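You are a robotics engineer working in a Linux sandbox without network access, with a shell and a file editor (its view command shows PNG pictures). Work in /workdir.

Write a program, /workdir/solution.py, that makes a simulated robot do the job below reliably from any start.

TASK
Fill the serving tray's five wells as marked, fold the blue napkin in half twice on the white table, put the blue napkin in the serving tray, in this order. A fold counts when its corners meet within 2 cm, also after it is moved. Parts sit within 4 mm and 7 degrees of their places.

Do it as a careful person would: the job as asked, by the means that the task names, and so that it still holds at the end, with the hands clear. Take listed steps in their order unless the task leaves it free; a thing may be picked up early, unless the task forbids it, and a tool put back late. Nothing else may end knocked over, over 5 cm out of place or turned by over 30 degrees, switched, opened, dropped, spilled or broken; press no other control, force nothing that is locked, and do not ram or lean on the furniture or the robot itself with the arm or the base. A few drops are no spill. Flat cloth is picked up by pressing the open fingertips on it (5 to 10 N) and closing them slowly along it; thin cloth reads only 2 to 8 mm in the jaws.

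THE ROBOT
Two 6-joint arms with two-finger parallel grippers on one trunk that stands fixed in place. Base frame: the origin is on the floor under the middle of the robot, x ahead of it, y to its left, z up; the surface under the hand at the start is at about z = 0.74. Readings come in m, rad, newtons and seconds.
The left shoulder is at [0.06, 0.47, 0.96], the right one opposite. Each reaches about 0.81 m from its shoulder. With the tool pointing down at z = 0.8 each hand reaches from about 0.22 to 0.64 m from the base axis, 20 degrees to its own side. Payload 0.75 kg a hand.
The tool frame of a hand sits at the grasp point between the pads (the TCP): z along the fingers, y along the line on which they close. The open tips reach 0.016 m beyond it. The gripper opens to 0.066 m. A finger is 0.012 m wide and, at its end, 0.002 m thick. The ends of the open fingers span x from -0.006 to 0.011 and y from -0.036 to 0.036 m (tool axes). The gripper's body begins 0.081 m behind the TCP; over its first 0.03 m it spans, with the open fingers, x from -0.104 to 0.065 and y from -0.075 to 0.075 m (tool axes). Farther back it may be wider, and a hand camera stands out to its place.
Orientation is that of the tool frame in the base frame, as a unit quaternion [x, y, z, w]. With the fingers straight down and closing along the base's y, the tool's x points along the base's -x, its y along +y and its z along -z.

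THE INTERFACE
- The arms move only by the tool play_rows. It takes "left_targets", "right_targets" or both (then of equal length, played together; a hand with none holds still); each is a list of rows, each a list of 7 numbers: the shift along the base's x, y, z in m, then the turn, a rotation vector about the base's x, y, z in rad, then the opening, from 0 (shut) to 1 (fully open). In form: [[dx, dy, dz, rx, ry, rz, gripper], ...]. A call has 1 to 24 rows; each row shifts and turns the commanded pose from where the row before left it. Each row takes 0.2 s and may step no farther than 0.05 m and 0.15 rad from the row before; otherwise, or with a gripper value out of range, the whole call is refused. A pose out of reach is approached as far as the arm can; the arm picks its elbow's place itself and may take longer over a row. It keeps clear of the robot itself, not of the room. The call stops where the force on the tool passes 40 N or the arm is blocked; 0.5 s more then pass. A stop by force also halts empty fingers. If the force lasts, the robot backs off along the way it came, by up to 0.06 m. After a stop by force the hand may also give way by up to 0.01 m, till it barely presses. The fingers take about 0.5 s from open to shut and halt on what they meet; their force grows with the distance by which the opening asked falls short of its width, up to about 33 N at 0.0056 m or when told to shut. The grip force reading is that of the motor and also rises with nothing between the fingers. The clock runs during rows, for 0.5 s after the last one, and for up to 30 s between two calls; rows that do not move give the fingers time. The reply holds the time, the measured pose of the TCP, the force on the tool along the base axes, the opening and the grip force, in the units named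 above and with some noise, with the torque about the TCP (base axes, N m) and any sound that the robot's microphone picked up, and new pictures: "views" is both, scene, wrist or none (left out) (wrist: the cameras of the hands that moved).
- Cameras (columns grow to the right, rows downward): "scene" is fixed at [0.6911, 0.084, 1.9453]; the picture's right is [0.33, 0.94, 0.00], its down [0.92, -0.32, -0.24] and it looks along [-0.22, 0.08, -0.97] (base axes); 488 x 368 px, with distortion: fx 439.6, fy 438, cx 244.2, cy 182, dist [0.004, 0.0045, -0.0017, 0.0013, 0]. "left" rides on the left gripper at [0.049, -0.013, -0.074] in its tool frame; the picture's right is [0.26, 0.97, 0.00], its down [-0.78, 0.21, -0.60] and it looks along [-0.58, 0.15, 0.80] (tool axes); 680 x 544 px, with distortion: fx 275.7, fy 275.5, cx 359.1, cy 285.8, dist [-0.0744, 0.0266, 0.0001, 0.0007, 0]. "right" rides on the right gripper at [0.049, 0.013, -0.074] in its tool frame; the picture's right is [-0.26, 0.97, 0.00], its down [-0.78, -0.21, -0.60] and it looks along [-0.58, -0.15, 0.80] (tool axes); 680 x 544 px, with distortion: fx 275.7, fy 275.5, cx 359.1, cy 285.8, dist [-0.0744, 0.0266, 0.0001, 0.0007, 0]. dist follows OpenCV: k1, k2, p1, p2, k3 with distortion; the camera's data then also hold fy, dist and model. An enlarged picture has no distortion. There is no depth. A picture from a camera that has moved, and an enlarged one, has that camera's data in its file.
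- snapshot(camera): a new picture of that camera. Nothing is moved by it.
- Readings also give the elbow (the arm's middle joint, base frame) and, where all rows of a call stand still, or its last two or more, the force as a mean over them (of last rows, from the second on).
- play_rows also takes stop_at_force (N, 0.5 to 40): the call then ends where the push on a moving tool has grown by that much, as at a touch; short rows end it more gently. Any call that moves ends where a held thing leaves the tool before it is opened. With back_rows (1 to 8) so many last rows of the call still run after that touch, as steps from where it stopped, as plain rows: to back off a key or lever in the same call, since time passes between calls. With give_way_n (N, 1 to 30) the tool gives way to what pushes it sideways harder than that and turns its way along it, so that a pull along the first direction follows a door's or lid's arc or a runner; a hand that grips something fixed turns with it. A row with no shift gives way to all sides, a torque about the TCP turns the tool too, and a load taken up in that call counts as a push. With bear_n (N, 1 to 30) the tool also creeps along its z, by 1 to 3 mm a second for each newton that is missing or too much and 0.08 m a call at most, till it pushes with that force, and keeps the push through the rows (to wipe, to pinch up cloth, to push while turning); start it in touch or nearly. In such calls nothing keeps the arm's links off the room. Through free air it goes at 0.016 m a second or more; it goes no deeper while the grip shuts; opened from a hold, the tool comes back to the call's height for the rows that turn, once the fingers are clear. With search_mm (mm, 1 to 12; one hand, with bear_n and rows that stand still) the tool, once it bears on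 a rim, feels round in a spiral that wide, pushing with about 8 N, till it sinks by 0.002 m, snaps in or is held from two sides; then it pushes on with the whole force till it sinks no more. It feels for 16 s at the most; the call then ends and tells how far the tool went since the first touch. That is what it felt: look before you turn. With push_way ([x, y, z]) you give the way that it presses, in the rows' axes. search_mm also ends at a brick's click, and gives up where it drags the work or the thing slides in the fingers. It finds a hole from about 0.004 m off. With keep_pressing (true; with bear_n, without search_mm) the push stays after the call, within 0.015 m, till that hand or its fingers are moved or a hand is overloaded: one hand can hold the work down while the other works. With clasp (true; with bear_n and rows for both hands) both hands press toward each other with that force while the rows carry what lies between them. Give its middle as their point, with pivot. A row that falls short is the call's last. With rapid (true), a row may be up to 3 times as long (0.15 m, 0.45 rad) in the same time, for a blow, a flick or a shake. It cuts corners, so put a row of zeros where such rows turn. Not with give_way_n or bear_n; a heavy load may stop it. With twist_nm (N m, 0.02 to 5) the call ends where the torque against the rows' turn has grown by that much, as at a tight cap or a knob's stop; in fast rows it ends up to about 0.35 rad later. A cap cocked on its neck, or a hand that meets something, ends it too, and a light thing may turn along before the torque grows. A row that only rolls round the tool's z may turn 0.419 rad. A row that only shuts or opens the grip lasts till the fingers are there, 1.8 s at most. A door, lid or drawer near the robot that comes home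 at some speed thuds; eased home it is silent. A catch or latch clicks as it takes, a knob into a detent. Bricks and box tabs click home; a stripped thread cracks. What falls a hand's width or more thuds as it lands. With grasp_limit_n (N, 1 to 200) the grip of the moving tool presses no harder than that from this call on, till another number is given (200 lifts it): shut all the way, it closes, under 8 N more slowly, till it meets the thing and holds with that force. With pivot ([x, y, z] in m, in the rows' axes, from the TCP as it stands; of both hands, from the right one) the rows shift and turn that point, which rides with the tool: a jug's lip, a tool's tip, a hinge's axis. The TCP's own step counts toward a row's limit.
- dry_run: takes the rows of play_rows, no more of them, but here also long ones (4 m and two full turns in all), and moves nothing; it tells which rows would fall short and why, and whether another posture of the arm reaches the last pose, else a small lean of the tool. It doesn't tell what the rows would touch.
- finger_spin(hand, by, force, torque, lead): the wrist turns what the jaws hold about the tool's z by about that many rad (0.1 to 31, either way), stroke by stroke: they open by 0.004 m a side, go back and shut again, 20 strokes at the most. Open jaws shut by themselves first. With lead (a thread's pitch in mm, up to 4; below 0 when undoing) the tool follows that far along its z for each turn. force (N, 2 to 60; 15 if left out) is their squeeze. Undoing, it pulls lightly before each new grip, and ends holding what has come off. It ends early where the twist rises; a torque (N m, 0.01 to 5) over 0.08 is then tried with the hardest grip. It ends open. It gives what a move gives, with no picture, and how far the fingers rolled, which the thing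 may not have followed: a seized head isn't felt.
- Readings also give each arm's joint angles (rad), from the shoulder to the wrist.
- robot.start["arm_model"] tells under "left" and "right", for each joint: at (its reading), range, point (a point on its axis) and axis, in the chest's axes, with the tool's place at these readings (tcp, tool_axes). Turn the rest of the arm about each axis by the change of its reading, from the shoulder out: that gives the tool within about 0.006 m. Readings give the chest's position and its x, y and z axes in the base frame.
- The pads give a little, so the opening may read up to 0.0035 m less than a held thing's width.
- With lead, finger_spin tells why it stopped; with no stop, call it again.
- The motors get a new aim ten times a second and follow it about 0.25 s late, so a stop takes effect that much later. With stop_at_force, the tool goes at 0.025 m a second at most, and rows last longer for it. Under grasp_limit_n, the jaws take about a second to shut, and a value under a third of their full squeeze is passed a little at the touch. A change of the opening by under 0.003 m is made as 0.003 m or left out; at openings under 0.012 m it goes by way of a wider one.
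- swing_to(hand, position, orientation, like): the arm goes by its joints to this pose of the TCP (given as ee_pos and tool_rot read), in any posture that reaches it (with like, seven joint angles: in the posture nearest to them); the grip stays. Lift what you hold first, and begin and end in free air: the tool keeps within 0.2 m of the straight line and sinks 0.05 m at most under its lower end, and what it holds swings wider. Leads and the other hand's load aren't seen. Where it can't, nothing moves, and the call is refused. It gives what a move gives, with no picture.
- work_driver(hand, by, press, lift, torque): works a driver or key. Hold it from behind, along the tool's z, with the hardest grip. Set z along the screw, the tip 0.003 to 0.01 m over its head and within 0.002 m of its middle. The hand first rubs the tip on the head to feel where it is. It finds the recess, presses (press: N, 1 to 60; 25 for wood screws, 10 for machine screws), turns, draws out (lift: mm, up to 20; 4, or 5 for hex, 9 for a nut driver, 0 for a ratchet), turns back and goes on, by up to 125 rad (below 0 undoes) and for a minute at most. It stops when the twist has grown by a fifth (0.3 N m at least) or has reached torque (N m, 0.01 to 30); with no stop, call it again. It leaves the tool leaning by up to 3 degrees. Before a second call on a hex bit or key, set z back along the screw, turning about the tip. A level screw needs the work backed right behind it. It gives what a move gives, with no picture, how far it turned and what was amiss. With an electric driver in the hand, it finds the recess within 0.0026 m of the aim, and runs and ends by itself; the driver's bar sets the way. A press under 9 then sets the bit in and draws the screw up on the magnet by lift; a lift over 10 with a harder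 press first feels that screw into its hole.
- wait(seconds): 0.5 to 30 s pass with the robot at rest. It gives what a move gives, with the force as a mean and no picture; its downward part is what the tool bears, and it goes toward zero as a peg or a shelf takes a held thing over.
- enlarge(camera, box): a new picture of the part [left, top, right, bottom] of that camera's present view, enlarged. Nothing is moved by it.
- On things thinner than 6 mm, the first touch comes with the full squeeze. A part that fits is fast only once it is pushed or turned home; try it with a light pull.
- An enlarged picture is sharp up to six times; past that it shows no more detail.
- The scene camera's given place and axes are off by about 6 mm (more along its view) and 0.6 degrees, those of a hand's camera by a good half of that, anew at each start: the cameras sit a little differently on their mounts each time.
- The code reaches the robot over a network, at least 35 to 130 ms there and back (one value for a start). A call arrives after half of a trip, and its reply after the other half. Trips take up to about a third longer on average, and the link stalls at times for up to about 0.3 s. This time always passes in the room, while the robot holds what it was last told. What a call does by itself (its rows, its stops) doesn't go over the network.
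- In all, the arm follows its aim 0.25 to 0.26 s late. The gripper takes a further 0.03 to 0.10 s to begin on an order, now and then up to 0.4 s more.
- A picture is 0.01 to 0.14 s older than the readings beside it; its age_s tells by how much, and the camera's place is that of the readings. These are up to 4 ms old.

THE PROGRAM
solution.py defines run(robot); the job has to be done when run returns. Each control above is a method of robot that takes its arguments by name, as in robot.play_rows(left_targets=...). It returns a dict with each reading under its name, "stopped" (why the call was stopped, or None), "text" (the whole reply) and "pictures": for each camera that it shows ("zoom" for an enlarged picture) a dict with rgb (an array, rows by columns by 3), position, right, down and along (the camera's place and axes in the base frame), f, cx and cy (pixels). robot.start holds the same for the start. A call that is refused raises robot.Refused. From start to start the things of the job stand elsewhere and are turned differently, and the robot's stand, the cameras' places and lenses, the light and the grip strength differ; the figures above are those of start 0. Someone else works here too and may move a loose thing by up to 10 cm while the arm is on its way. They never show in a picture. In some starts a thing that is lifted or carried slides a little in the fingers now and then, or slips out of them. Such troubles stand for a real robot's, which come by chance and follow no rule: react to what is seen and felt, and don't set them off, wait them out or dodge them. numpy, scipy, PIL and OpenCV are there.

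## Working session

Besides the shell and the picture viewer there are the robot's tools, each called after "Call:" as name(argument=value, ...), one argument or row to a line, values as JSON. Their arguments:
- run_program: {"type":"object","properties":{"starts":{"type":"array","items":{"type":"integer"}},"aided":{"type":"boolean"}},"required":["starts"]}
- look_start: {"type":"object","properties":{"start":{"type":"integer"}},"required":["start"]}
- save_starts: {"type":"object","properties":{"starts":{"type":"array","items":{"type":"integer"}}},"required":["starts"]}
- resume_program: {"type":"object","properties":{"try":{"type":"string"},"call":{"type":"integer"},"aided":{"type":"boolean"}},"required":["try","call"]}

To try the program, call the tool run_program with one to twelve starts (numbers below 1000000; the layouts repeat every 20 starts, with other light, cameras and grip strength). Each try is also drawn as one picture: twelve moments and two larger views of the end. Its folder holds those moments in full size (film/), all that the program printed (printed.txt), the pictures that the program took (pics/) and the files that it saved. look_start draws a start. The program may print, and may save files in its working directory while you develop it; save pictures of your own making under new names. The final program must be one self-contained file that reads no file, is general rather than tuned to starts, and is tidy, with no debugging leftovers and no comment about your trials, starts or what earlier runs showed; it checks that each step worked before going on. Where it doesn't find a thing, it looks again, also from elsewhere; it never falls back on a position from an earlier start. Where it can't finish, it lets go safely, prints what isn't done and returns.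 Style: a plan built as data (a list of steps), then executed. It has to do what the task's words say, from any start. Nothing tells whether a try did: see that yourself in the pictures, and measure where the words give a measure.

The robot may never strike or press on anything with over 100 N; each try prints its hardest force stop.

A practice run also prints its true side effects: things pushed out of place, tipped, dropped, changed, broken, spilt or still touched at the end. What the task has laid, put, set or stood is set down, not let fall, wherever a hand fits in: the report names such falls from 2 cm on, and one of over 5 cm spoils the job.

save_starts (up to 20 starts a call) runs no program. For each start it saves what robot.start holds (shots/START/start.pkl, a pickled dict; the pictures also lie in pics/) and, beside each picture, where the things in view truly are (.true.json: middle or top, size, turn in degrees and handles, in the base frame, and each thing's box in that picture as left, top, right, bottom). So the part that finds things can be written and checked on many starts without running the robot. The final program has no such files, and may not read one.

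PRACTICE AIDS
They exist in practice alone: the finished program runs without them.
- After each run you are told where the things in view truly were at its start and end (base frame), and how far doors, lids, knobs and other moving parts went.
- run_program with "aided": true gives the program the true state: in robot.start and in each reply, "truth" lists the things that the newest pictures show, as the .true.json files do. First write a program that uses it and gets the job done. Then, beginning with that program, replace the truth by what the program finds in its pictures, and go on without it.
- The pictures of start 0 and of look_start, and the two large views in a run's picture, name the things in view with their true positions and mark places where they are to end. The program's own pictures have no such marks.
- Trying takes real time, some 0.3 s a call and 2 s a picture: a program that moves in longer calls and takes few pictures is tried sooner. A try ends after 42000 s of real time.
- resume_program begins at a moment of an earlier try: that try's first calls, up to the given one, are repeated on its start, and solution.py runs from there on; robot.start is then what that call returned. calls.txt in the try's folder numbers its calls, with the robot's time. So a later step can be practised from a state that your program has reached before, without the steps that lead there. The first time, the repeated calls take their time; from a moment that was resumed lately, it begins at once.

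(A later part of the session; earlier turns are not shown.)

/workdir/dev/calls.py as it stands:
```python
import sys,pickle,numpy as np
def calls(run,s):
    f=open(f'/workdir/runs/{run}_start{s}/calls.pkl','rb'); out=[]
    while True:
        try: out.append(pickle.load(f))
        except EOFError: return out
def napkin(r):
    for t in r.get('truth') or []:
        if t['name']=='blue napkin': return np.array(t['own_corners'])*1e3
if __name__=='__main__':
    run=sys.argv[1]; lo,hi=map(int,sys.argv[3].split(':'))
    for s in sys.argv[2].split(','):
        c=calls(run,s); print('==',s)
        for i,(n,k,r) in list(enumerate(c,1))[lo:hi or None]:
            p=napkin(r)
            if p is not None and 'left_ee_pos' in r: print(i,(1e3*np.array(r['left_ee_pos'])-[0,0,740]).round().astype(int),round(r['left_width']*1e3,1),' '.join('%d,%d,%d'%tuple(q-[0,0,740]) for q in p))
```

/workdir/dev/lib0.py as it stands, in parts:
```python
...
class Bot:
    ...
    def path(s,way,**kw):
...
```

```bash
cd /workdir && cat src/e_fill.py
```

```text
# ---------------------------------------------------------------- filling the wells

DOWN = [0, 0, -1]
YAWS = np.radians(np.arange(0, 360, 12))
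PAD = np.array([0.0025, 0.0, 0.0])
CRUISE_Z = TABLE_Z + 0.138
WELL_AIMS = ((0, 0), (0.001, -0.001), (0, 0), (-0.001, 0.001))
PARKS = {"left": ([0.24, 0.56, 1.0], [0.12, 0.70, 1.0]), "right": ([0.24, -0.50, 1.0], [0.12, -0.66, 1.0])}
FURNITURE = np.array([[[-0.3, -0.7, 0.0], [0.19, 0.7, 0.84]], [[0.0, -1.0, 0.0], [1.2, 1.0, TABLE_Z]]])
HAND_BOXES = np.array([[[-0.026, -0.076, -0.098], [0.026, 0.076, -0.068]], [[-0.106, -0.023, -0.135], [-0.03, 0.023, -0.092]],
                       [[0.02, -0.03, -0.088], [0.066, 0.03, -0.062]], [[-0.03, -0.03, -0.23], [0.03, 0.03, -0.098]]])
HAND_POINTS = np.concatenate([grid(*np.linspace(low, high, 5).T) for low, high in HAND_BOXES])


class Cramped(Trouble):
    """There is no room for the hand at a part."""


def finger_points(opening):
    """Points on the fingers and in the space that they close on, in the tool's frame."""
    return np.array([(x, share * (opening / 2 + 0.003 + 0.34 * back), TIP[2] - back) for back in np.arange(0, 0.085, 0.007)
                     for x in np.linspace(-0.002 - 0.35 * back, 0.009 + 0.2 * back, 3) for share in np.linspace(-1, 1, 5)])


def hand_points(opening):
    """Points on the hand, in the tool's frame."""
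    return np.r_[HAND_POINTS, finger_points(opening)]


def cruising(arm, tool):
    """This pose, raised if need be till the hand clears all that stands on the table."""
    return arm.leaning(raised(tool, max(0.0, CRUISE_Z - tool[2, 3])), spare=0.008)


def parked(arm, place):
    return pose(PARKS[arm.name][place], pointing_down(-0.3 * arm.hand))


def park(body, arms, place=0):
    """Takes the hands out of the scene camera's way."""
    body.travel({arm: [cruising(arm, arm.tool), parked(arm, place)] for arm in arms})


def unwind(body, arm):
    """If the forearm is rolled far round, raises the hand with its wrist as it is and swings it to its parking place."""
    if abs(arm.angles[3]) > 1.4:
        angles, tip = arm.angles_for(arm.aim), apply(arm.aim, TIP)
        body.play({arm: arm.wrist_way(angles, angles[3:], np.linspace(tip, [*tip[:2], CRUISE_Z + 0.04], 6))})
        body.swing(arm, arm.reading_for(parked(arm, 0), 1), 1)


def stand_down(body):
    """Sets down what the hands hold, lets go, and takes them away."""
    holders = {arm: 0.0 for arm in body.arms.values() if arm.opening == 0 and arm.width > THINNEST_HOLD}
    for _ in range(3 if holders else 0):
        body.grip(holders, rows=24, bear_n=2, push_way=DOWN)
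    for arm in holders:
        body.grip({arm: min(FULL_OPENING, arm.width + 0.02)}, rows=4)
        body.move({arm: raised(arm.tool, 0.1)}, step=0.02)


class Tray:
    """Where the tray stands and where the top of each part is; the parts' frames are kept in the tray's frame."""

    def __init__(self):
        self.frame, self.tops, self.seated, self.mistakes = np.eye(4), {}, set(), []

    def top(self, part):
        return self.frame @ self.tops[part]

    def seat(self, part):
        """Where the part's top is when it stands in its well."""
        return self.frame @ pose([part.well_x, WELL_Y, WELL_FLOOR + part.height])

    def is_seated(self, view, part):
        top, match = refine_top(view, part, self.seat(part), np.eye(6)[:2], 0.006)
        note("seated?", part.name, round(match, 2), 1e3 * gap(self.seat(part), top)[:2])
        least, farthest = (FAINT_MATCH, 0.0055) if part in self.seated else (FAIR_MATCH, 0.004)
        return match > least and np.linalg.norm(gap(self.seat(part), top)[:2]) < farthest

    def put(self, part, top):
        self.tops[part] = inverse(self.frame) @ top

    def survey(self, body):
        """Finds the tray and its parts from above, with the arms parked elsewhere if something is missing."""
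        for place in range(2):
            park(body, body.arms.values(), place)
            rough = spot_tray(body.scene_view())
            view = body.scene_view(apply(rough, np.c_[CORNER_SIGNS * (TRAY_HALF + 0.04), np.zeros(4)]))
            found = fit_tray(view, rough)
            if found is None:
                continue
            self.frame, shift = found
            body.scene_shift += shift
            view.camera[:3, 3] += shift
            tops = {part: self.seat(part) for part in PARTS if self.is_seated(view, part)}
            self.seated = set(tops)
            for part in PARTS:
                top = None if part in tops else spot_part(view, part, self.frame, tops, self.mistakes)
                if top is not None:
                    tops[part] = top
            self.tops = {part: inverse(self.frame) @ top for part, top in tops.items()}
            if len(tops) == len(PARTS):
                break
        if not self.tops:
            raise Trouble("the tray and its parts are not in sight")
        return view

    def look(self, body, arm, loose=0.001):
        """The hand camera's picture, placed by the tray's edges in it; None if they are not where they should be."""
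        view = body.hand_view(arm)
        for part in self.tops:
            ends = [apply(self.top(part), part.radius * ring(12) - UP * depth) for depth in (0, part.height)]
            cv2.fillConvexPoly(view.hidden, cv2.convexHull(view.project(np.concatenate(ends)).astype(np.int32)), 1)
        for slide in (loose, 0.004):
            moved = arm.take_bearings(view, lambda eye: tray_edges(apply(inverse(self.frame), eye)).moved(self.frame), slide)
            if moved is not None:
                self.frame = moved @ self.frame
                return body.hand_view(arm)
        return None

    def clearance(self, points, apart=None):
        """How near these points come to the tray and the parts other than apart."""
        local = apply(inverse(self.frame), points)
        distances = [box_distance(local, TRAY_BOXES)]
        for part, top in self.tops.items():
            if part != apart:
                x, y, z = apply(inverse(top), local).T
                beyond = np.c_[np.hypot(x, y) - part.radius, z, -z - part.height]
                distances.append(np.linalg.norm(np.maximum(beyond, 0), axis=1).min())
        return min(distances)


def get_bearings(body, tray):
    """Finds the tray and the parts, learns how the left hand truly lies, and tells the two shakers apart."""
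    arm, views = body.left, [tray.survey(body)]
    for turned, aside in ((-0.7, 0.03), (0.7, -0.03), (0.0, 0.06), (-1.4, -0.06)):
        middle = tray.frame[:3, 3] + UP * 0.165
        yaw = arm.bearing(middle) + turned
        over = arm.leaning(pose(middle + aside * np.cross(UP, level(arm.bearing(middle))), pointing_down(yaw)), spare=0.03)
        body.travel({arm: over}, {arm: FULL_OPENING}, views="wrist")
        views += filter(None, [tray.look(body, arm)])
        if len(views) > 2:
            break
    if len(views) < 2:
        raise Trouble("the left hand's camera does not find the tray")
    loose = [part for part in (PEPPER, SALT) if part in tray.tops and part not in tray.seated]
    lights = sorted((side_light(views, part, tray.top(part)), index) for index, part in enumerate(loose))
    note("shakers", lights)
    if len(loose) == 2:
        tray.tops[PEPPER], tray.tops[SALT] = [tray.tops[loose[index]] for _, index in lights]
    elif loose and not tray.seated & {PEPPER, SALT}:
        tray.tops[SALT if lights[0][0] > 0.24 else PEPPER] = tray.tops.pop(loose[0])


def holding(part, top, axes):
    """The tool's pose when it holds the part whose top is there."""
    return pose(top[:3, 3] - UP * part.depth - axes[:3, :3] @ PAD, axes)


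def wide_opening(part):
    return min(FULL_OPENING, 2 * part.radius + 0.022)


def unease(arm, tray, part, tool, opening):
    """What speaks against this pose of the hand at the part: little room and a stretched arm; infinite if it can't be."""
    if arm.span(tool) > LONGEST_SPAN - 0.012:
        return np.inf
    fingers = np.maximum(apply(tool, finger_points(opening)), [-np.inf, -np.inf, TABLE_Z + FLOOR_TOP + 0.014])
    points = np.r_[apply(tool, HAND_POINTS), fingers]
    room = min(tray.clearance(points, part), box_distance(points, FURNITURE))
    if room < 0.002 or not arm.reaches(tool):
        return np.inf
    return 0.008 / min(room, 0.014) + 12 * max(0.0, arm.span(tool) - 0.54)


def repeats(tool, tried):
    """How many of the tried poses are like this one."""
    return sum(np.linalg.norm(gap(tool, other)) < 0.3 for other in tried)


def choose_grips(arm, tray, part, tried):
    """The tool's axes for taking the part and for seating it: equally leant, in reach, clear, and with a good view.

    Those like the tried ones are shunned.
    """
    landmarks = apply(tray.frame, tray_edges(UP).points)

    def options(top, lean, opening):
        for yaw in YAWS:
            tool = holding(part, top, pointing_down(yaw, lean))
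            cost = unease(arm, tray, part, tool, opening)
            if cost < np.inf:
                x, y, z = apply(inverse(tool @ arm.mount), landmarks).T
                in_view = (abs(x) < 1.1 * z) & (abs(y + 0.6 * z) < 0.4 * z)
                yield cost + 20 / (in_view.sum() + 8) + 0.4 * repeats(tool, tried), arm.angles_for(tool)[5], tool

    choices = []
    for lean in np.radians([0, 8, -8, 16, -16, 22, -22, 28, -28, 33, -33, 38, -38, 43, -43]):
        if choices and min(choice[0] for choice in choices) < 1.4 + 1.5 * abs(lean):
            break
        if part.holes and lean < -0.3:
            continue
        places = list(options(tray.seat(part), lean, 2 * part.radius + 0.008))
        for cost, roll, pick in options(tray.top(part), lean, wide_opening(part)) if places else ():
            choices += [(cost + more + 1.5 * abs(lean) + 0.2 * abs(end - roll) + 0.05 * abs(roll - arm.angles[5]), pick, place)
                        for more, end, place in places if abs(end - roll) < 2.2]
    if not choices:
        raise Cramped(f"there is no room to hold the {part.name}")
    cost, pick, place = min(choices, key=lambda choice: choice[0])
    note("grips", part.name, round(cost, 2), "lean", np.degrees(np.arccos(min(1, -pick[2, 2]))).round(), np.sign(pick[2, 0]), np.degrees([arm.angles_for(t)[5] for t in (pick, place)]), "room", round(1e3 * tray.clearance(apply(pick, hand_points(wide_opening(part))), part)), round(1e3 * tray.clearance(apply(place, hand_points(2 * part.radius + 0.008)), part)))
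    return pick, place


def take_part(body, tray, part, axes):
    """Grips the part where it stands; returns the frame of its top in the tool's frame, or None if that failed."""
    arm = body.left

    def over(height):
        return raised(holding(part, tray.top(part), axes), height + part.depth + TIP[2])

    def sight(*searches):
        view, top = tray.look(body, arm) or body.hand_view(arm), tray.top(part)
        for match, reach in searches if shows_top(view, part, top) else ():
            top, score = refine_top(view, part, top, np.eye(6)[:2], reach, match)
            note("sighted", part.name, round(score, 2), 1e3 * gap(tray.top(part), top)[:2], 1e3 * gap(holding(part, top, axes), arm.tool)[:3])
            if score < LEAST_MATCH:
                tray.mistakes.append(tray.tops[part])
                return False
        tray.put(part, top)
        return True

    body.travel({arm: [cruising(arm, arm.tool), cruising(arm, over(0.02)), over(0.02)]}, {arm: wide_opening(part)}, views="wrist")
    if not sight((top_match, 0.015)):
        return None
    if np.linalg.norm(gap(arm.tool, over(0.02))[:2]) > 0.006:
        body.travel({arm: over(0.016)})
    body.ease(arm, PAD, apply(over(0.005), PAD), 0.012, views="wrist")
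    if not sight((top_match, 0.005), (close_match, 0.003)):
        return None
    goal = apply(tray.top(part), -UP * part.depth)
    if not body.ease(arm, PAD, goal, 0.012) and apply(arm.tool, PAD)[2] < goal[2] + 0.005:
        body.grip({arm: 0.0}, rows=3, views="wrist")
        if abs(arm.width - 2 * part.radius + 0.001) < 0.005 and sight((close_match, 0.005)):
            held = inverse(arm.tool) @ tray.top(part); note("off centre", part.name, shows_top(body.hand_view(arm), part, tray.top(part)), 1e3 * apply(held, -UP * part.depth))
            return held if shows_top(body.hand_view(arm), part, tray.top(part)) else pose(-Y * apply(held, -UP * part.depth)) @ held
        body.grip({arm: wide_opening(part)})
    body.move({arm: raised(arm.tool, 0.04)}, step=0.02)
    return None


def carry_way(arm, tray, part, held, goal, spare=0.012):
    """The lowest way to the goal on which the hand and the part in it clear the other things by spare."""
    foot = apply(held, np.concatenate([part.radius * ring(12) - UP * share * part.height for share in (0, 0.5, 1)]))
    points = np.r_[hand_points(arm.width), foot]
    for height in np.arange(goal[2, 3], goal[2, 3] + 0.09, 0.008):
        ends = [raised(tool, max(0.0, height - tool[2, 3])) for tool in (arm.tool, goal)]
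        if min(tray.clearance(apply(tool, points), part) for tool in arm.way_between(*ends, 0.01)[:-1] or ends) > spare:
            break
    return [*ends, goal]


def find_in_hand(view, part, top, across):
    """The frame of the held part's top, expected at top, with across the line on which the fingers close.

    None if the part has tilted or slid too far to be seated.
    """
    keep("hand", view, part, top, across)
    if not shows_top(view, part, top):
        return top
    ways = np.array([[*np.cross(across, UP), 0, 0, 0], [*UP, 0, 0, 0], [0, 0, 0, *(25 * across)]])
    slid, best = refine_top(view, part, top, ways if part.wall else np.eye(6)[:2], 0.008, close_match)
    same, step = close_match(view, part, top, np.zeros((1, 6)), 0.0008)[0], gap(top, slid)
    note("in hand", round(same, 2), round(best, 2), 1e3 * step)
    if same > max(LEAST_MATCH, 0.8 * best):
        return top
    slight = np.linalg.norm(step[3:]) < 0.06 if part.wall else np.linalg.norm(step[:2]) < 0.003
    return slid if slight and best > LEAST_MATCH else None


def seat_part(body, tray, part, held, axes):
    """Lowers the held part into its well and lets go; False, with the hand raised, if it slides or does not go in."""
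    arm, depth = body.left, BLOCK_TOP - WELL_FLOOR

    def over_well():
        top = pose(tray.seat(part)[:3, 3] + UP * (depth + 0.018), axes[:3, :3] @ held[:3, :3])
        return nudged(top, np.r_[0, 0, 0, np.cross(top[:3, 2], UP)]) @ inverse(held)

    def rim():
        return apply(tray.frame, [part.well_x, WELL_Y, BLOCK_TOP])

    def foot():
        """The place of the part's foot from the middle of the well's rim, by a look at both."""
        nonlocal held
        tray.put(part, arm.tool @ held)
        view = tray.look(body, arm) if arm.width > part.radius else None
        top = view and find_in_hand(view, part, arm.tool @ held, arm.tool[:3, 1])
        if top is None:
            raise Trouble(f"the {part.name} or the tray has moved")
        held = inverse(arm.tool) @ top
        note("foot", part.name, 1e3 * (apply(top, -UP * part.height) - rim()))
        return apply(top, -UP * part.height) - rim()

    def lower(height, aside=0.0):
        body.ease(arm, apply(held, -UP * part.height), rim() + UP * height + aside, 0.004, views="wrist")
        return foot() - aside

    def enters(ahead, across):
        """Lowers the foot at the well's middle, or a little beside it; False if it meets the rim."""
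        aside = ahead * np.cross(arm.tool[:3, 1], UP) + across * arm.tool[:3, 1]
        for height in (0.006, 0.004, 0.003, 0.002):
            if np.linalg.norm(lower(height, aside)[:2]) < 0.0008:
                break
        if lower(-0.005, aside)[2] > -0.0025:
            return False
        for _ in range(2):
            reached = lower(0.001 - depth, aside); note("reached", 1e3 * reached)
            if reached[2] < -0.0085:
                return np.linalg.norm(reached[:2]) < 0.003
        return False

    try:
        body.travel({arm: carry_way(arm, tray, part, held, over_well())}, step=0.03, views="wrist")
        if np.linalg.norm(foot()[:2]) > 0.006:
            body.travel({arm: over_well()})
        lower(0.011)
        if not any(enters(*aim) for aim in WELL_AIMS):
            raise Trouble(f"the {part.name} is caught on the rim")
    except Trouble as trouble:
        print(f"Trying again: {trouble}.")
        note("NOT SEATED", trouble)
        body.move({arm: raised(arm.tool, 0.03)}, step=0.015)
        return False
    body.grip({arm: 2 * part.radius + 0.008}, rows=2)
    body.travel({arm: raised(arm.aim_tool, 0.045)}, step=0.015, views="wrist")
    tray.put(part, tray.seat(part))
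    return True


def free_spots(tray, part):
    """The few places on the bay's floor that are farthest from the rim and from the other parts."""
    spots = apply(tray.frame, BAY_MIDDLE + grid(np.linspace(-0.09, 0.09, 5), np.linspace(-0.06, 0.06, 4), [0]))
    others = [tray.top(other)[:3, 3] for other in tray.tops if other != part]
    rooms = np.linalg.norm((spots[:, None] - np.reshape(others, (-1, 3)))[..., :2], axis=2).min(1, initial=0.1)
    return spots[rooms > min(0.08, 0.8 * rooms.max())]


def choose_place(arm, tray, part, start, held, goals):
    """Of the goals (costs and frames for the held part's top), the easiest from start: its cost and the tool's pose."""
    angles, best = arm.angles_for(start), (np.inf, None)
    tools = [(cost + 2 * np.linalg.norm(gap(start, top @ inverse(held)) * np.repeat([1, 0.1], 3)), top @ inverse(held))
             for cost, top in goals]
    for cost, tool in sorted(tools, key=lambda each: each[0]):
        if cost < best[0]:
            cost += unease(arm, tray, part, tool, FULL_OPENING)
        if cost < best[0]:
            best = min(best, (cost + 0.15 * np.linalg.norm(arm.angles_for(tool) - angles), tool), key=lambda each: each[0])
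    return best


def set_down(body, tray, part, held, place):
    """Lowers the held part at the tool's pose place till it touches, lets go and backs off."""
    arm = body.left
    with suppress(Trouble):
        body.travel({arm: carry_way(arm, tray, part, held, raised(place, 0.04), 0.03)}, step=0.03, views="wrist")
        tray.put(part, arm.tool @ held)
        tray.look(body, arm)
        body.travel({arm: raised(place, 0.012)}, step=0.015)
    if arm.width > part.radius:
        body.grip({arm: 0.0}, rows=8 if arm.tool[2, 3] < place[2, 3] + 0.02 else 24, bear_n=2, push_way=DOWN)
    body.grip({arm: min(FULL_OPENING, arm.width + 0.022)}, rows=4)
    body.move({arm: arm.leaning(raised(arm.tool @ pose(-0.035 * UP), 0.02))}, step=0.015, views="wrist")
    unwind(body, arm)


def put_back(body, tray, part, held):
    """Stands the held part on a free spot in the bay, where it rights itself if it has tilted in the fingers."""
    arm = body.left
    if tray.look(body, arm) is None:
        tray.survey(body)
    goals = [(0.0, standing(part, spot, yaw)) for spot in free_spots(tray, part) for yaw in YAWS]
    place = choose_place(arm, tray, part, arm.tool, held, goals)[1]
    if place is None:
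        raise Trouble(f"there is no room to put the {part.name} down")
    set_down(body, tray, part, held, place)


def side_grips(arm, tray, part, top, leans, rolls=(0,), by_ends=False, tried=()):
    """Ways to grip the lying part, easiest first: each a cost, the tool's pose, the held frame and the width to grip."""
    yaw, grips = heading(top[:3, 2]), []
    width, depth = (part.height, part.height / 2) if by_ends else (2 * part.radius, 0.3 * part.height)
    opening, ground = min(FULL_OPENING, width + 0.018), axis_points(part, top)[2, 2] - part.foot
    for lean, roll, side in grid(np.radians(leans), np.radians(rolls), [-1, 1]):
        axes = pointing_down(yaw + (side + 1 + by_ends) * np.pi / 2, side * lean)
        rolled = top @ pose(axes=turn(UP * roll))
        tool = rolled @ inverse(top) @ pose(apply(top, -depth * UP) - axes @ (TIP - 0.01 * UP), axes)
        tool = raised(tool, max(0.0, ground + 0.001 - apply(tool, finger_points(opening))[:, 2].min()))
        cost = unease(arm, tray, part, tool, opening) + 2 * abs(roll) + 0.5 * by_ends + 1.5 * repeats(tool, tried)
        grips += [(cost, tool, inverse(tool) @ rolled, width)] * bool(cost < np.inf)
    return sorted(grips, key=lambda grip: grip[0])


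def choose_righting(arm, tray, part, tried):
    """A grip on the lying part and the tool's pose that stands it up, or else lays it where there is room for that."""
    top, spots, slant = tray.top(part), free_spots(tray, part), 0.35 * np.arctan2(2 * part.foot, part.height)

    def ranked(grips, goals):
        options = [(choose_place(arm, tray, part, pick, held, goals), cost, pick, held, width) for cost, pick, held, width in grips]
        return [(cost + more, pick, held, width, place) for (more, place), cost, pick, held, width in options if more < np.inf]

    leans = np.array([26, 32, 38]) - 0.7 * np.degrees(np.arcsin(top[2, 2]))
    options = ranked(side_grips(arm, tray, part, top, leans, (0, -12, 12), tried=tried)[:6],
                     [(0.0, standing(part, spot, yaw, slant)) for spot in spots for yaw in YAWS])
    if not any(option[0] < 3.5 for option in options):
        leans = (0, -15, 15, -30, 30)
        grips = side_grips(arm, tray, part, top, leans, (0, -12, 12, -20, 20), tried=tried)[:2]
        grips += side_grips(arm, tray, part, top, leans, by_ends=True, tried=tried)[:2 * (part.height < 0.056)]
        frames = [lying(part, spot, arm.bearing(spot) + np.pi + turned) for spot in spots for turned in (0, -0.7, 0.7, -1.3, 1.3)]
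        options += ranked(grips, [(1.5 + grip[0], frame) for frame in frames for grip in side_grips(arm, tray, part, frame, (32,))[:1]])
    if not options:
        raise Cramped(f"the {part.name} has fallen over where the hand cannot take it")
    note("righting", [round(each[0], 2) for each in options])
    return min(options, key=lambda option: option[0])[1:]


def stand_up(body, tray, part, tried):
    """Takes the part that has fallen over and stands it in the bay, if need be by way of a better place to lie."""
    arm = body.left

    def sight(way, opening, refine, reach):
        body.travel({arm: [cruising(arm, arm.tool), cruising(arm, way), way]}, {arm: opening}, views="wrist")
        view = tray.look(body, arm) or body.hand_view(arm)
        top, match, _ = refine(view, part, tray.top(part), tray.frame, reach); note("lying sighted", round(match, 2), 1e3 * gap(tray.top(part), top)); keep("lying", view, part, tray.top(part))
        if match < FAIR_MATCH:
            tray.mistakes.append(tray.tops[part])
            raise Trouble(f"the {part.name} does not lie where it seemed to")
        tray.put(part, top)

    middle = axis_points(part, tray.top(part))[1]
    yaw = arm.bearing(middle) + wrap(2 * (heading(tray.top(part)[:3, 2]) - arm.bearing(middle)) + np.pi) / 2
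    sight(cruising(arm, pose(middle, pointing_down(yaw))), FULL_OPENING, refine_either_way, 0.016)
    for _ in range(3):
        pick, held, width, place = choose_righting(arm, tray, part, tried)
        note("pick lean", np.degrees(np.arccos(-pick[2, 2])).round(), ints(pick[:3, 3]), np.degrees(arm.angles_for(pick)[3:]).round(), "place lean", np.degrees(np.arccos(-place[2, 2])).round(), ints(place[:3, 3]), np.degrees(arm.angles_for(place)[3:]).round(), "width", width, "RELAY" * int(lies(place @ held)))
        opening, in_part = min(FULL_OPENING, width + 0.018), inverse(tray.top(part)) @ pick
        sight(raised(pick, 0.025 + 2 * part.radius), opening, refine_lying, 0.006)
        pick = tray.top(part) @ in_part
        if unease(arm, tray, part, pick, opening) < np.inf:
            break
    else:
        return
    tried.append(pick)
    body.travel({arm: raised(pick, 2 * part.radius)})
    if not body.move({arm: pick}, step=0.01, rest=1) and arm.tool[2, 3] < pick[2, 3] + 0.005:
        note("at pick", ints(gap(pick, arm.tool)[:3]))
        body.grip({arm: 0.0}, rows=3, views="wrist")
        if abs(arm.width - width + 0.001) < 0.006:
            return set_down(body, tray, part, held, place)
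        body.grip({arm: opening})
    body.move({arm: raised(arm.tool, 0.06)}, step=0.02)
    unwind(body, arm)


def rake(body, tray, part):
    """Presses the fingertips astride the lying part and draws it away from the tray's edges, into the open."""
    arm, top, opening = body.left, tray.top(part), max(0.014, 1.1 * part.radius)
    middle = axis_points(part, top)[1]
    inward = unit((apply(tray.frame, BAY_MIDDLE) - middle) * [1, 1, 0])
    shift = inward * (0.055 if ground_height(apply(inverse(tray.frame), axis_points(part, top)))[2] else -0.03)
    tools = [arm.leaning(tip_at(middle + UP * (part.radius + 0.012), pointing_down(heading(way * top[:3, 2]))), spare=0.02)
             for way in (1, -1)]
    tool = min(tools, key=lambda tool: unease(arm, tray, part, tool, opening) + 0.1 * abs(arm.angles_for(tool)[5]))
    body.travel({arm: [cruising(arm, arm.tool), cruising(arm, tool), raised(tool, 0.03)]}, {arm: opening}, views="wrist")
    tray.look(body, arm)
    body.travel({arm: tool})
    body.grip({arm: opening}, rows=14, bear_n=4, push_way=DOWN, views="wrist"); note("rake", ints(apply(arm.tool, TIP) - middle), ints(shift))
    body.play({arm: straight(arm.aim, pose(shift) @ arm.aim, 0.005)}, bear_n=4, push_way=DOWN, views="wrist")
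    body.move({arm: raised(arm.tool, 0.06)}, step=0.02)


def move_to_well(body, tray, part, tried):
    """One go at taking the standing part to its well; if it does not go in, it is stood in the bay again."""
    arm = body.left
    pick, place = choose_grips(arm, tray, part, tried)
    tried += [pick, place]
    held = take_part(body, tray, part, pick)
    if held is None:
        return
    if seat_part(body, tray, part, held, place):
        tray.seated.add(part)
        if not tray.is_seated(tray.look(body, arm) or body.hand_view(arm), part):
            tray.seated.remove(part)
    elif arm.width > part.radius:
        put_back(body, tray, part, held)


def make_room(body, tray, part, waiting):
    """Seats the nearest other part that is not waiting for this one; with none left, draws this one into the open."""
    others = set(tray.tops) - tray.seated - {part, *waiting}
    if others:
        nearest = min(others, key=lambda other: np.linalg.norm(gap(tray.top(part), tray.top(other))[:2]))
        with suppress(Cramped):
            fill_well(body, tray, nearest, (part, *waiting))
    elif lies(tray.top(part)):
        rake(body, tray, part)
    else:
        raise Cramped(f"there is no room to hold the {part.name}")


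def fill_well(body, tray, part, waiting=()):
    """Brings the part into its well; if it is not where it was seen, slides or is lost, it is sought and taken again."""
    tried = []
    for attempt in range(16):
        if attempt:
            get_bearings(body, tray)
        try:
            if part in tray.tops and lies(tray.top(part)):
                print(f"The {part.name} has fallen over.")
                stand_up(body, tray, part, tried)
            elif part in tray.tops and part not in tray.seated:
                move_to_well(body, tray, part, tried)
        except Cramped:
            make_room(body, tray, part, waiting)
        except Trouble as trouble:
            print(f"Trying again: {trouble}.")
            note("NOT SEATED", trouble)
            stand_down(body)
            unwind(body, body.left)
        if part in tray.seated:
            return
    raise Trouble(f"the {part.name} is not in its well")
```

```bash
cd /workdir && awk '/STEP stand the juice/,/STEP fold the napkin in half /' runs/058_start236/log.txt | grep -v "bearings\|seated?\|tray fit\|^\[" | cut -c1-170 | head -90; grep -n STEP runs/058_start236/log.txt; cat runs/058_start236/printed.txt | head -30
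```

```text
STEP stand the juice glass in its well 96
    grips juice glass 2.38 lean 8.0 -1.0 [51.1 35.6] room 36 16
    sighted juice glass 0.17 [10.9 -3.3] [-4.   1.5 48.7]
    spotted juice glass spot_standing True 0.18 [435.5 239.8 826. ]
    ends [(0.33, 0.42, 15, 59), (0.34, 0.41, -175, 87)]
    ends [(0.42, 0.44, 94, 87), (0.41, 0.44, -78, 87)]
    spotted juice glass spot_lying True 0.26 [421.7 295.1 774. ]
    spotted juice glass spot_standing False 0.22 [643.8 271.1 852. ]
    ends [(0.32, 0.54, -177, 87), (0.3, 0.43, -3, 87)]
    ends [(0.31, 0.45, -4, 87), (0.31, 0.5, -178, 87)]
    spotted juice glass spot_lying False 0.26 [528.6 552.2 768. ]
    spotted juice glass spot_standing True 0.19 [433.8 240.3 826. ]
    ends [(0.33, 0.42, 15, 59), (0.34, 0.41, -175, 87)]
    ends [(0.25, 0.39, -83, 87), (0.21, 0.37, 95, 87)]
    spotted juice glass spot_lying True 0.14 [564.8 253.5 774. ]
    spotted juice glass spot_standing False 0.22 [278.3 548.9 820. ]
    ends [(0.32, 0.54, -177, 87), (0.29, 0.42, -3, 87)]
    ends [(0.31, 0.45, -4, 87), (0.31, 0.51, -178, 87)]
    spotted juice glass spot_lying False 0.26 [534.7 552.7 768. ]
    shakers []
    spotted juice glass spot_standing True 0.18 [435.5 239.7 826. ]
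    ends [(0.33, 0.42, 15, 59), (0.31, 0.41, -175, 87)]
    ends [(0.24, 0.39, -84, 87), (0.2, 0.37, 97, 87)]
    spotted juice glass spot_lying True 0.24 [633.8 267.3 807.8]
    spotted juice glass spot_standing False 0.21 [278.6 548.8 820. ]
    ends [(0.31, 0.54, -177, 87), (0.29, 0.42, -3, 87)]
    ends [(0.32, 0.45, -4, 87), (0.31, 0.51, -178, 87)]
    spotted juice glass spot_lying False 0.26 [537.5 552.4 768. ]
    spotted juice glass spot_standing True 0.18 [433.9 240.3 826. ]
    ends [(0.32, 0.42, 15, 59), (0.33, 0.41, -175, 87)]
    ends [(0.24, 0.39, -83, 87), (0.21, 0.37, 97, 87)]
    spotted juice glass spot_lying True 0.14 [564.7 253.4 774. ]
    spotted juice glass spot_standing False 0.22 [643.7 271.5 852. ]
    ends [(0.32, 0.54, -177, 87), (0.29, 0.42, -3, 87)]
    ends [(0.31, 0.45, -4, 87), (0.31, 0.5, -178, 87)]
    spotted juice glass spot_lying False 0.26 [534.6 552.7 768. ]
    shakers []
    spotted juice glass spot_standing True 0.18 [434.1 239.4 826. ]
    ends [(0.32, 0.42, 15, 59), (0.31, 0.41, -175, 87)]
    ends [(0.25, 0.39, -83, 87), (0.21, 0.37, 97, 87)]
    spotted juice glass spot_lying True 0.24 [633.8 267.1 807.8]
    spotted juice glass spot_standing False 0.22 [278.4 548.9 820. ]
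    ends [(0.31, 0.54, -177, 87), (0.29, 0.42, -3, 87)]
    ends [(0.31, 0.45, -3, 87), (0.31, 0.51, -177, 87)]
    spotted juice glass spot_lying False 0.26 [537.3 552.5 768. ]
    spotted juice glass spot_standing True 0.18 [433.8 240.3 826. ]
    ends [(0.33, 0.42, 15, 59), (0.34, 0.41, -175, 87)]
    ends [(0.24, 0.39, -84, 87), (0.2, 0.37, 97, 87)]
    spotted juice glass spot_lying True 0.14 [564.8 253.5 774. ]
    spotted juice glass spot_standing False 0.21 [278.1 549.1 820. ]
    ends [(0.32, 0.54, -177, 87), (0.29, 0.42, -4, 87)]
    ends [(0.31, 0.45, -3, 87), (0.31, 0.51, -178, 87)]
    spotted juice glass spot_lying False 0.26 [534.5 552.5 768. ]
    shakers []
    spotted juice glass spot_standing True 0.18 [435.3 239.7 826. ]
    ends [(0.33, 0.42, 15, 59), (0.31, 0.41, -176, 87)]
    ends [(0.24, 0.38, -82, 87), (0.21, 0.37, 96, 87)]
    spotted juice glass spot_lying True 0.24 [633.9 267.1 807.8]
    spotted juice glass spot_standing False 0.21 [278.7 548.9 820. ]
    ends [(0.32, 0.54, -177, 87), (0.29, 0.42, -3, 87)]
    ends [(0.31, 0.45, -4, 87), (0.31, 0.51, -178, 87)]
    spotted juice glass spot_lying False 0.26 [534.4 552.3 768. ]
    spotted juice glass spot_standing True 0.18 [433.7 240.2 826. ]
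    ends [(0.32, 0.42, 15, 59), (0.34, 0.41, -175, 87)]
    ends [(0.24, 0.39, -83, 87), (0.21, 0.37, 97, 87)]
    spotted juice glass spot_lying True 0.14 [564.9 253.5 774. ]
    spotted juice glass spot_standing False 0.22 [278.3 549.  820. ]
    ends [(0.31, 0.54, -177, 87), (0.29, 0.42, -4, 87)]
    ends [(0.31, 0.45, -4, 87), (0.31, 0.51, -178, 87)]
    spotted juice glass spot_lying False 0.26 [537.5 552.9 768. ]
    shakers []
    spotted juice glass spot_standing True 0.18 [435.3 239.7 826. ]
    ends [(0.32, 0.41, 15, 59), (0.31, 0.41, -175, 87)]
    ends [(0.24, 0.38, -84, 87), (0.2, 0.37, 98, 87)]
    spotted juice glass spot_lying True 0.23 [633.8 267.4 807.8]
    spotted juice glass spot_standing False 0.23 [644.  271.1 852. ]
    ends [(0.32, 0.54, -177, 87), (0.29, 0.42, -3, 87)]
    ends [(0.31, 0.45, -3, 87), (0.31, 0.51, -178, 87)]
    spotted juice glass spot_lying False 0.26 [534.6 552.5 768. ]
    spotted juice glass spot_standing True 0.18 [433.8 240.3 826. ]
    ends [(0.33, 0.41, 15, 59), (0.31, 0.41, -175, 87)]
    ends [(0.24, 0.38, -85, 87), (0.2, 0.37, 97, 87)]
    spotted juice glass spot_lying True 0.23 [634.  267.  807.8]
    spotted juice glass spot_standing False 0.2 [278.3 548.8 820. ]
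    ends [(0.32, 0.54, -177, 87), (0.29, 0.42, -3, 87)]
    ends [(0.31, 0.45, -4, 87), (0.31, 0.51, -178, 87)]
    spotted juice glass spot_lying False 0.26 [534.7 552.5 768. ]
    shakers []
    spotted juice glass spot_standing True 0.18 [433.9 240.4 826. ]
    ends [(0.33, 0.42, 15, 59), (0.31, 0.41, -175, 87)]
2:STEP find the tray and its parts 0
34:STEP stand the butter pot in its well 5
105:STEP stand the dip pot in its well 24
152:STEP stand the salt shaker in its well 37
204:STEP stand the pepper shaker in its well 52
324:STEP stand the juice glass in its well 96
855:STEP fold the napkin in half 217
897:STEP take the folded napkin's open corner 245
914:STEP fold the napkin in half again 256
955:STEP lay the napkin in the tray 284
1010:STEP check the filled tray 303
Trying again: the pepper shaker is caught on the rim.
```

```bash
cd /workdir && awk '/STEP stand the salt/,/STEP stand the (juice|pepper|butter|dip)/' runs/058_start227/log.txt | cut -c1-170 | tail -32; python3 - <<'EOF'
import sys; sys.path.insert(0,'dev')
from calls import *
C=calls('058','227'); last=None
for i,(n,k,r) in enumerate(C,1):
    for t in r.get('truth') or []:
        if t['name']=='white salt shaker':
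            v=(t['centre'],t.get('tilt'))
            if v!=last: print(i,v)
            last=v
EOF
```

```text
    in hand 0.83 0.86 [0.1 0.  0.  0.  0.  0. ]
    foot salt shaker [-0.4 -0.6 11.3]
[36] t=75.7 (108) | l [381.7 252.3 818.4] e[0.4 0.6 0.1] F[1. 1. 3.] w25.6 
    bearings left 91 0.98 0.2 [ 0.   0.  -0.1  0.6 -0.2 -0.3] [ 0.  0. -0.]
    in hand 0.83 0.85 [0.1 0.  0.  0.  0.  0. ]
    foot salt shaker [0.7 0.8 6. ]
[37] t=76.7 (110) | l [380.7 252.  816.1] e[-0.7  0.5 -0.3] F[-0.  1.  1.] w25.6 
    bearings left 94 1.0 0.3 [-0.1 -0.1 -0.   0.5 -0.4 -1. ] [-0.  -0.  -0.1]
    in hand 0.83 0.86 [0.1 0.  0.  0.  0.  0. ]
    foot salt shaker [-0.9  0.4  3.8]
[38] t=77.8 (112) | l [380.6 252.  814.9] e[-0.8  0.4 -0.5] F[-0.  0.  3.] w25.6 
    bearings left 94 1.0 0.3 [-0.1 -0.2 -0.1  0.4 -0.7 -0.1] [-0.1 -0.1 -0. ]
    in hand 0.82 0.85 [0.1 0.  0.  0.  0.  0. ]
    foot salt shaker [-1.   0.3  2.5]
[39] t=78.8 (113) | l [382.  251.3 814.3] e[ 0.5 -0.4 -0.1] F[1. 0. 2.] w25.6 
    bearings left 91 0.99 0.4 [ 0.  -0.1  0.1  0.6 -0.9  1.1] [ 0.  -0.   0.2]
    in hand 0.83 0.85 [0.1 0.  0.  0.  0.  0. ]
    foot salt shaker [ 0.8 -0.4  2.1]
[40] t=80.1 (115) | l [380.8 252.  807.8] e[-0.7  0.4  0.4] F[-1.  1.  3.] w25.6 
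    bearings left 94 1.0 0.3 [ 0.   0.1 -0.2  0.5  0.1 -0.8] [ 0.   0.  -0.1]
    in hand 0.83 0.86 [0.1 0.  0.  0.  0.  0. ]
    foot salt shaker [-0.8  0.6 -4.8]
[41] t=81.5 (117) | l [381.6 251.2 799.3] e[-0.1 -0.4 -0.1] F[-0.  2.  1.] w25.6 
    bearings left 83 0.97 0.3 [ 0.1  0.1  0.1  0.5 -0.5 -0.8] [ 0.1  0.  -0.1]
    in hand 0.83 0.85 [0.1 0.  0.  0.  0.  0. ]
    foot salt shaker [  0.1  -0.3 -12.9]
    reached [  0.1  -0.3 -12.9]
[42] t=83.1 (119) | l [381.3 252.6 798.6] e[-0.3  1.4 -0.9] F[-2.  2.  2.] w33.5 
[43] t=84.5 (121) | l [382.3 250.6 842.8] e[ 0.9 -0.7 -1.5] F[ 0.  1. -4.] w33.5 
    bearings left 106 0.96 0.3 [ 0.   0.1 -0.1  0.4 -0.1  1.3] [0.  0.  0.2]
    seated? salt shaker 0.74 [ 1.2 -0.9]
STEP stand the pepper shaker in its well 43
1 ([0.557, 0.39, 0.773], 0)
33 ([0.557, 0.391, 0.774], 0)
34 ([0.381, 0.261, 0.817], 0)
35 ([0.382, 0.26, 0.81], 0)
36 ([0.383, 0.261, 0.805], 1)
37 ([0.382, 0.261, 0.803], 1)
38 ([0.382, 0.261, 0.802], 1)
39 ([0.383, 0.26, 0.801], 1)
40 ([0.382, 0.261, 0.794], 1)
41 ([0.383, 0.26, 0.786], 1)
42 ([0.382, 0.26, 0.785], 0)
139 ([0.382, 0.268, 0.788], 25)
```

```bash
cd /workdir && cat > dev/t87.py <<'EOF'
"""usage: t87.py RUN START name : the true places of a part as they change"""
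import sys; sys.path.insert(0,'dev')
from calls import *
C=calls(sys.argv[1],sys.argv[2]); last=None
for i,(n,k,r) in enumerate(C,1):
    for t in r.get('truth') or []:
        if t['name']==sys.argv[3] and 'tilt' in t:
            v=(t['centre'],t.get('tilt'))
            if v!=last: print(i,n,v)
            last=v
EOF
python3 dev/t87.py 058 236 "juice glass"; awk '/STEP stand the pepper/,/STEP stand the juice/' runs/058_start236/log.txt | grep -v "bearings\|seated?\|tray fit\|in hand\|foot" | cut -c1-150 | tail -62; awk '/STEP lay the napkin/,0' runs/058_start227/log.txt | grep -v bearings | cut -c1-190 | tail -32
```

```text
1 play_rows ([0.53, 0.291, 0.786], 0)
50 play_rows ([0.531, 0.291, 0.786], 0)
300 play_rows ([0.532, 0.356, 0.773], 88)
301 play_rows ([0.565, 0.353, 0.773], 88)
302 play_rows ([0.57, 0.353, 0.772], 89)
[54] t=110.7 (167) | l [526.6 382.9 835.1] e[-1.6  0.6 -2.5] F[-1. -0.  2.] w48.6 
    sighted pepper shaker 0.79 [-0.7 -1. ] [-0.9  2.2 45.1]
[55] t=111.9 (168) | l [526.9 381.4 822. ] e[-0.8  0.7 -0.6] F[-1.  1.  1.] w48.6 
    sighted pepper shaker 0.67 [0.8 0.7] [-1.5 -0.2 31.5]
    sighted pepper shaker 0.82 [1.7 0.7] [-2.3 -0.2 31.5]
[56] t=113.3 (169) | l [529.2 381.7 789.5] e[-0.7  0.1 -1.3] F[-1. -1.  3.] w48.6 
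[57] t=114.7 (172) | l [529.6 382.3 789.9] e[0.4 0.6 0.4] F[-0.  0.  1.] w23.0 
    off centre pepper shaker False [ 2.1 -1.9 -1. ]
[58] t=118.0 (177) | l [682.  274.1 830.3] e[-1.6  2.  -2.5] F[-12.   7.   3.] w23.0 
[59] t=119.2 (178) | l [684.2 270.3 826.3] e[ 0.1 -1.   0.1] F[-6.  4.  2.] w23.0 
[60] t=120.4 (180) | l [683.7 271.1 820.7] e[-0.1 -0.1 -0.4] F[-7.  4.  2.] w23.0 
[61] t=121.8 (183) | l [686.  269.7 814.6] e[ 1.8 -1.4  4.5] F[-13.   9.   6.] w23.0 
[62] t=123.0 (185) | l [684.3 270.  815.2] e[-0.6 -0.4 -5.7] F[ 4. -2. -5.] w23.0 
[63] t=124.3 (187) | l [685.1 270.8 819.8] e[0.  0.4 1. ] F[ 18. -11.  -5.] w23.0 
[64] t=125.7 (190) | l [684.4 271.3 815. ] e[-0.8  1.   5.1] F[-9.  6.  6.] w23.0 
[65] t=126.9 (192) | l [683.6 271.2 815.2] e[-0.   0.4 -5.9] F[ 3.  0. -4.] w23.0 
[66] t=128.1 (195) | l [683.8 270.9 814.9] e[-0.1  0.3  4.8] F[-14.   7.   6.] w23.0 
[67] t=129.3 (197) | l [682.8 270.6 817.3] e[ 0.1 -0.9 -4.2] F[ 17. -10.  -5.] w23.0 
[68] t=130.3 (199) | l [682.1 271.4 819.6] e[-0.6  0.   0.2] F[-4.  3. -3.] w23.0 
[69] t=131.3 (201) | l [682.8 271.1 819.1] e[-0.1 -0.3  0.7] F[ 2. -1.  2.] w23.0 
[70] t=132.8 (203) | l [683.9 271.4 815.3] e[ 0.9 -0.   4.8] F[-1.  0.  5.] w23.0 
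    NOT SEATED the pepper shaker is caught on the rim
[71] t=133.8 (204) | l [684.6 270.7 839.8] e[ 0.8 -1.9 -5.1] F[ 4. -2. -4.] w23.0 
[73] t=138.7 (213) | l [544.9 470.4 829.7] e[0.5 3.2 0.8] F[-0.  0.  2.] w23.0 
[74] t=139.9 (214) | l [545.1 467.3 801.7] e[ 0.6 -0.1  0.7] F[-6.  1.  2.] w23.0 
[75] t=142.0 (217) | l [545.8 467.7 790.5] e[  0.8   0.2 -11.4] F[-6.  2.  3.] w23.0 
[76] t=143.8 (219) | l [551.3 463.3 793.7] e[ 5.4 -4.6  3.4] F[-5.  3.  1.] w45.1 
[77] t=145.2 (221) | l [553.  436.3 843.6] e[ 5.4 -3.6  5.7] F[-0.  1. -5.] w45.1 
[78] t=148.5 (223) | l [ 246.  555. 1004.] e[ 6.5 -4.7  4.7] F[5. 0. 1.] w45.1 | r [ 241.2 -499.4  999.3] e[ 1.2  0.6 -0.7] F[-4.  1. -4.] w65.9 
    spotted pepper shaker spot_standing True 0.83 [538.4 458.1 799.5]
    spotted juice glass spot_standing True 0.33 [435.4 239.7 826. ]
    ends [(0.33, 0.42, 15, 59), (0.31, 0.41, -175, 87)]
    ends [(0.33, 0.42, 15, 59), (0.31, 0.4, -175, 87)]
    spotted juice glass spot_lying True 0.24 [633.8 267.1 807.8]
    spotted juice glass spot_standing False 0.21 [278.7 548.8 820. ]
    ends [(0.32, 0.54, -177, 87), (0.29, 0.42, -3, 87)]
    ends [(0.31, 0.45, -4, 87), (0.31, 0.51, -178, 87)]
    spotted juice glass spot_lying False 0.26 [534.6 552.6 768. ]
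[81] t=158.5 (238) | l [549.4 398.6 913.1] e[ 5.7 -2.6  8.8] F[-9.  1. -1.] w65.9 
[82] t=161.3 (241) | l [533.5 341.9 904.9] e[ 2.  -1.2  1. ] F[-1.  0. -0.] w65.9 
    shakers [(np.float64(0.16572371306386266), 0)]
    grips pepper shaker 3.73 lean 28.0 -1.0 [129.1  43.6] room 25 7
[83] t=165.6 (245) | l [540.9 455.9 842.4] e[ 4.2 -5.7  6.6] F[ 1. -0.  3.] w48.9 
    sighted pepper shaker 0.9 [-0.2 -1.4] [ 3.4 -5.1 52.7]
[84] t=166.6 (246) | l [536.4 460.8 831.9] e[-0.2 -0.1 -0.1] F[ 2. -1.  3.] w48.9 
[85] t=167.6 (247) | l [536.8 460.2 822.1] e[-0.6  0.1  0.3] F[-3.  0.  3.] w48.9 
    sighted pepper shaker 0.85 [-0.2 -0.4] [-0.4  0.3 32.3]
    sighted pepper shaker 0.84 [-1.6  1.3] [ 1.  -1.4 32.3]
[86] t=169.0 (248) | l [535.2 463.2 789.2] e[-0.4  1.1 -0.7] F[-7.  2.  3.] w48.9 
[87] t=170.2 (250) | l [535.  463.3 788.6] e[-0.2  0.1 -0.6] F[-9.  2.  1.] w25.4 
    off centre pepper shaker False [ 3.6 -0.1 -2.3]
[88] t=174.5 (255) | l [691.3 270.5 839.5] e[ 4.7 -2.7  7.8] F[ 2. -1.  3.] w25.1 
[89] t=175.5 (256) | l [686.2 271.5 832.6] e[ 0.3 -0.9  1. ] F[1. 0. 3.] w25.1 
[90] t=176.7 (258) | l [685.2 272.3 821.4] e[-1.2  0.8 -3.9] F[-6.  3.  2.] w25.1 
[91] t=177.7 (260) | l [687.1 270.6 821.1] e[ 0.8 -0.3  0.8] F[-6.  3.  2.] w25.1 
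[92] t=178.7 (262) | l [685.9 269.8 818.7] e[-0.1 -0.8  0.4] F[-4.  2.  1.] w25.1 
[93] t=180.1 (264) | l [686.1 270.3 808.5] e[ 0.2 -0.  -0.8] F[-6.  3.  2.] w25.1 
[94] t=181.3 (266) | l [686.3 270.4 800.3] e[ 0.2  0.3 -0.9] F[-6.  4.  2.] w25.1 
    reached [  0.1   0.3 -13.8]
[95] t=182.5 (267) | l [685.8 268.5 799.9] e[-0.5 -1.7 -0.6] F[-6.  3.  2.] w34.3 
[96] t=183.9 (269) | l [689.6 266.3 850. ] e[ 3.4 -4.8  5.2] F[ 8. -4. -3.] w34.3 
STEP stand the juice glass in its well 96
[133] t=248.2 (582) | l [450.7  86.  854. ] e[-0.8 -0.2  0.4] F[-8.  9.  0.] w45.9 
[134] t=249.4 (583) | l [452.5  81.8 781.1] e[ 1.4  1.9 -0.2] F[-9.  7.  3.] w45.9 
[135] t=252.6 (591) | l [451.2  79.3 761.7] e[  0.   -0.7 -19.6] F[-8.  8.  6.] w46.6 
    pressed left [-1.5  0.9  2.3] [0.4 0.3 0. ]
[136] t=256.0 (606) | l [459.9  51.5 759.3] e[4.9 0.2 1.2] F[-7.  9.  8.] w10.8 
    closed left [3.7 0.9 3.5] [-0.4 -0.1 -0.1] WIDTH 10.8
    NAPKIN closed [[552, -88, 742], [544, -88, 741], [545, -91, 742], [541, -91, 743]] 0.768 0.26 d03 d12 d01 d23 d02 d13 11 3 8 4 8 5
    room 42 [35, 49, 62, 62, 62, 62, 62, 70, 79, 87, 96, 104, 104, 104, 112, 112, 112, 112, 112, 112, 112, 103, 95, 86, 78, 69, 62, 62, 62, 62, 62, 62, 62, 58, 48, 38, 28, 18]
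[137] t=259.2 (621) | l [435.3 141.5 836.9] e[-1.5 -7.6  2.4] F[ 9. -9. -3.] w10.6 
SPREAD towing 12 [[9, 3, 2], [-1, 2, 1], [1, -2, 2], [-2, -2, 3]] at [527, 34] top 0.834 0.2
[138] t=262.3 (636) | l [417.7 262.3 869.6] e[-1.9 -6.   2.2] F[ 8. -6. -2.] w10.6 
SPREAD towing 12 [[9, 6, 2], [-1, 2, 1], [1, -2, 1], [-4, 4, 3]] at [500, 157] top 0.867 0.18
[139] t=265.1 (655) | l [425.  383.7 821.7] e[-0.2 -4.9  3.8] F[ 7. -2. -2.] w10.6 
SPREAD towing 19 [[11, 11, 49], [-2, -1, 56], [2, 1, 58], [-1, 8, 52]] at [519, 275] top 0.828 0.2
[140] t=267.8 (671) | l [435.8 485.2 777.2] e[-1.9 -5.8  3.3] F[-7. -1.  3.] w10.6 
SPREAD towing 17 [[13, 10, 8], [0, 1, 7], [0, -1, 8], [2, 11, 9]] at [498, 318] top 0.776 0.26
[141] t=269.2 (677) | l [436.3 503.4 776.9] e[-0.4 -1.8 -0.1] F[-8. -2.  2.] w39.6 
    NAPKIN opened [[506, 335, 748], [493, 326, 747], [493, 325, 748], [495, 336, 749]] 0.772 0.27 d03 d12 d01 d23 d02 d13 11 1 16 11 16 10
[142] t=271.0 (682) | l [436.  502.7 857.9] e[-0.7 -2.4  0.9] F[-0. -0. -5.] w39.6 
STEP check the filled tray 142
[143] t=273.3 (683) | l [ 237.8  553.3 1004.1] e[-2.2 -6.6  4.3] F[6. 2. 2.] w39.6 | r [ 240.3 -500.2 1000.3] e[ 0.7 -0.6  0.6] F[ 1. -0.  4.] w43.9 
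    tray fit 345 0.81 [-0.8 -0.4  0.2  0.   0.   9.2]
    seated? butter pot 0.7 [-0.8  0.2]
    seated? dip pot 0.73 [-0.2 -0.3]
    seated? salt shaker 0.52 [ 1.1 -1. ]
    seated? pepper shaker 0.75 [0.5 0.3]
    seated? juice glass 0.67 [-0.8 -0.3]
[146] t=275.3 (687) | l [238.8 559.6 998.7] e[-1.1 -0.4 -1. ] F[-6. -0. -4.] w39.6 | r [ 239.7 -500.2  999.2] e[ 0.1 -0.6 -0.5] F[ 0. -1.  3.] w43.9 
    square [187, 183]
SPREAD END 17 [[13, 10, 8], [0, 1, 7], [0, -1, 8], [2, 11, 9]] at [498, 318] top 0.773 0.27
FINAL seated 5 margins [90, 29] [0, 14] sides [187, 183]
DONE
```

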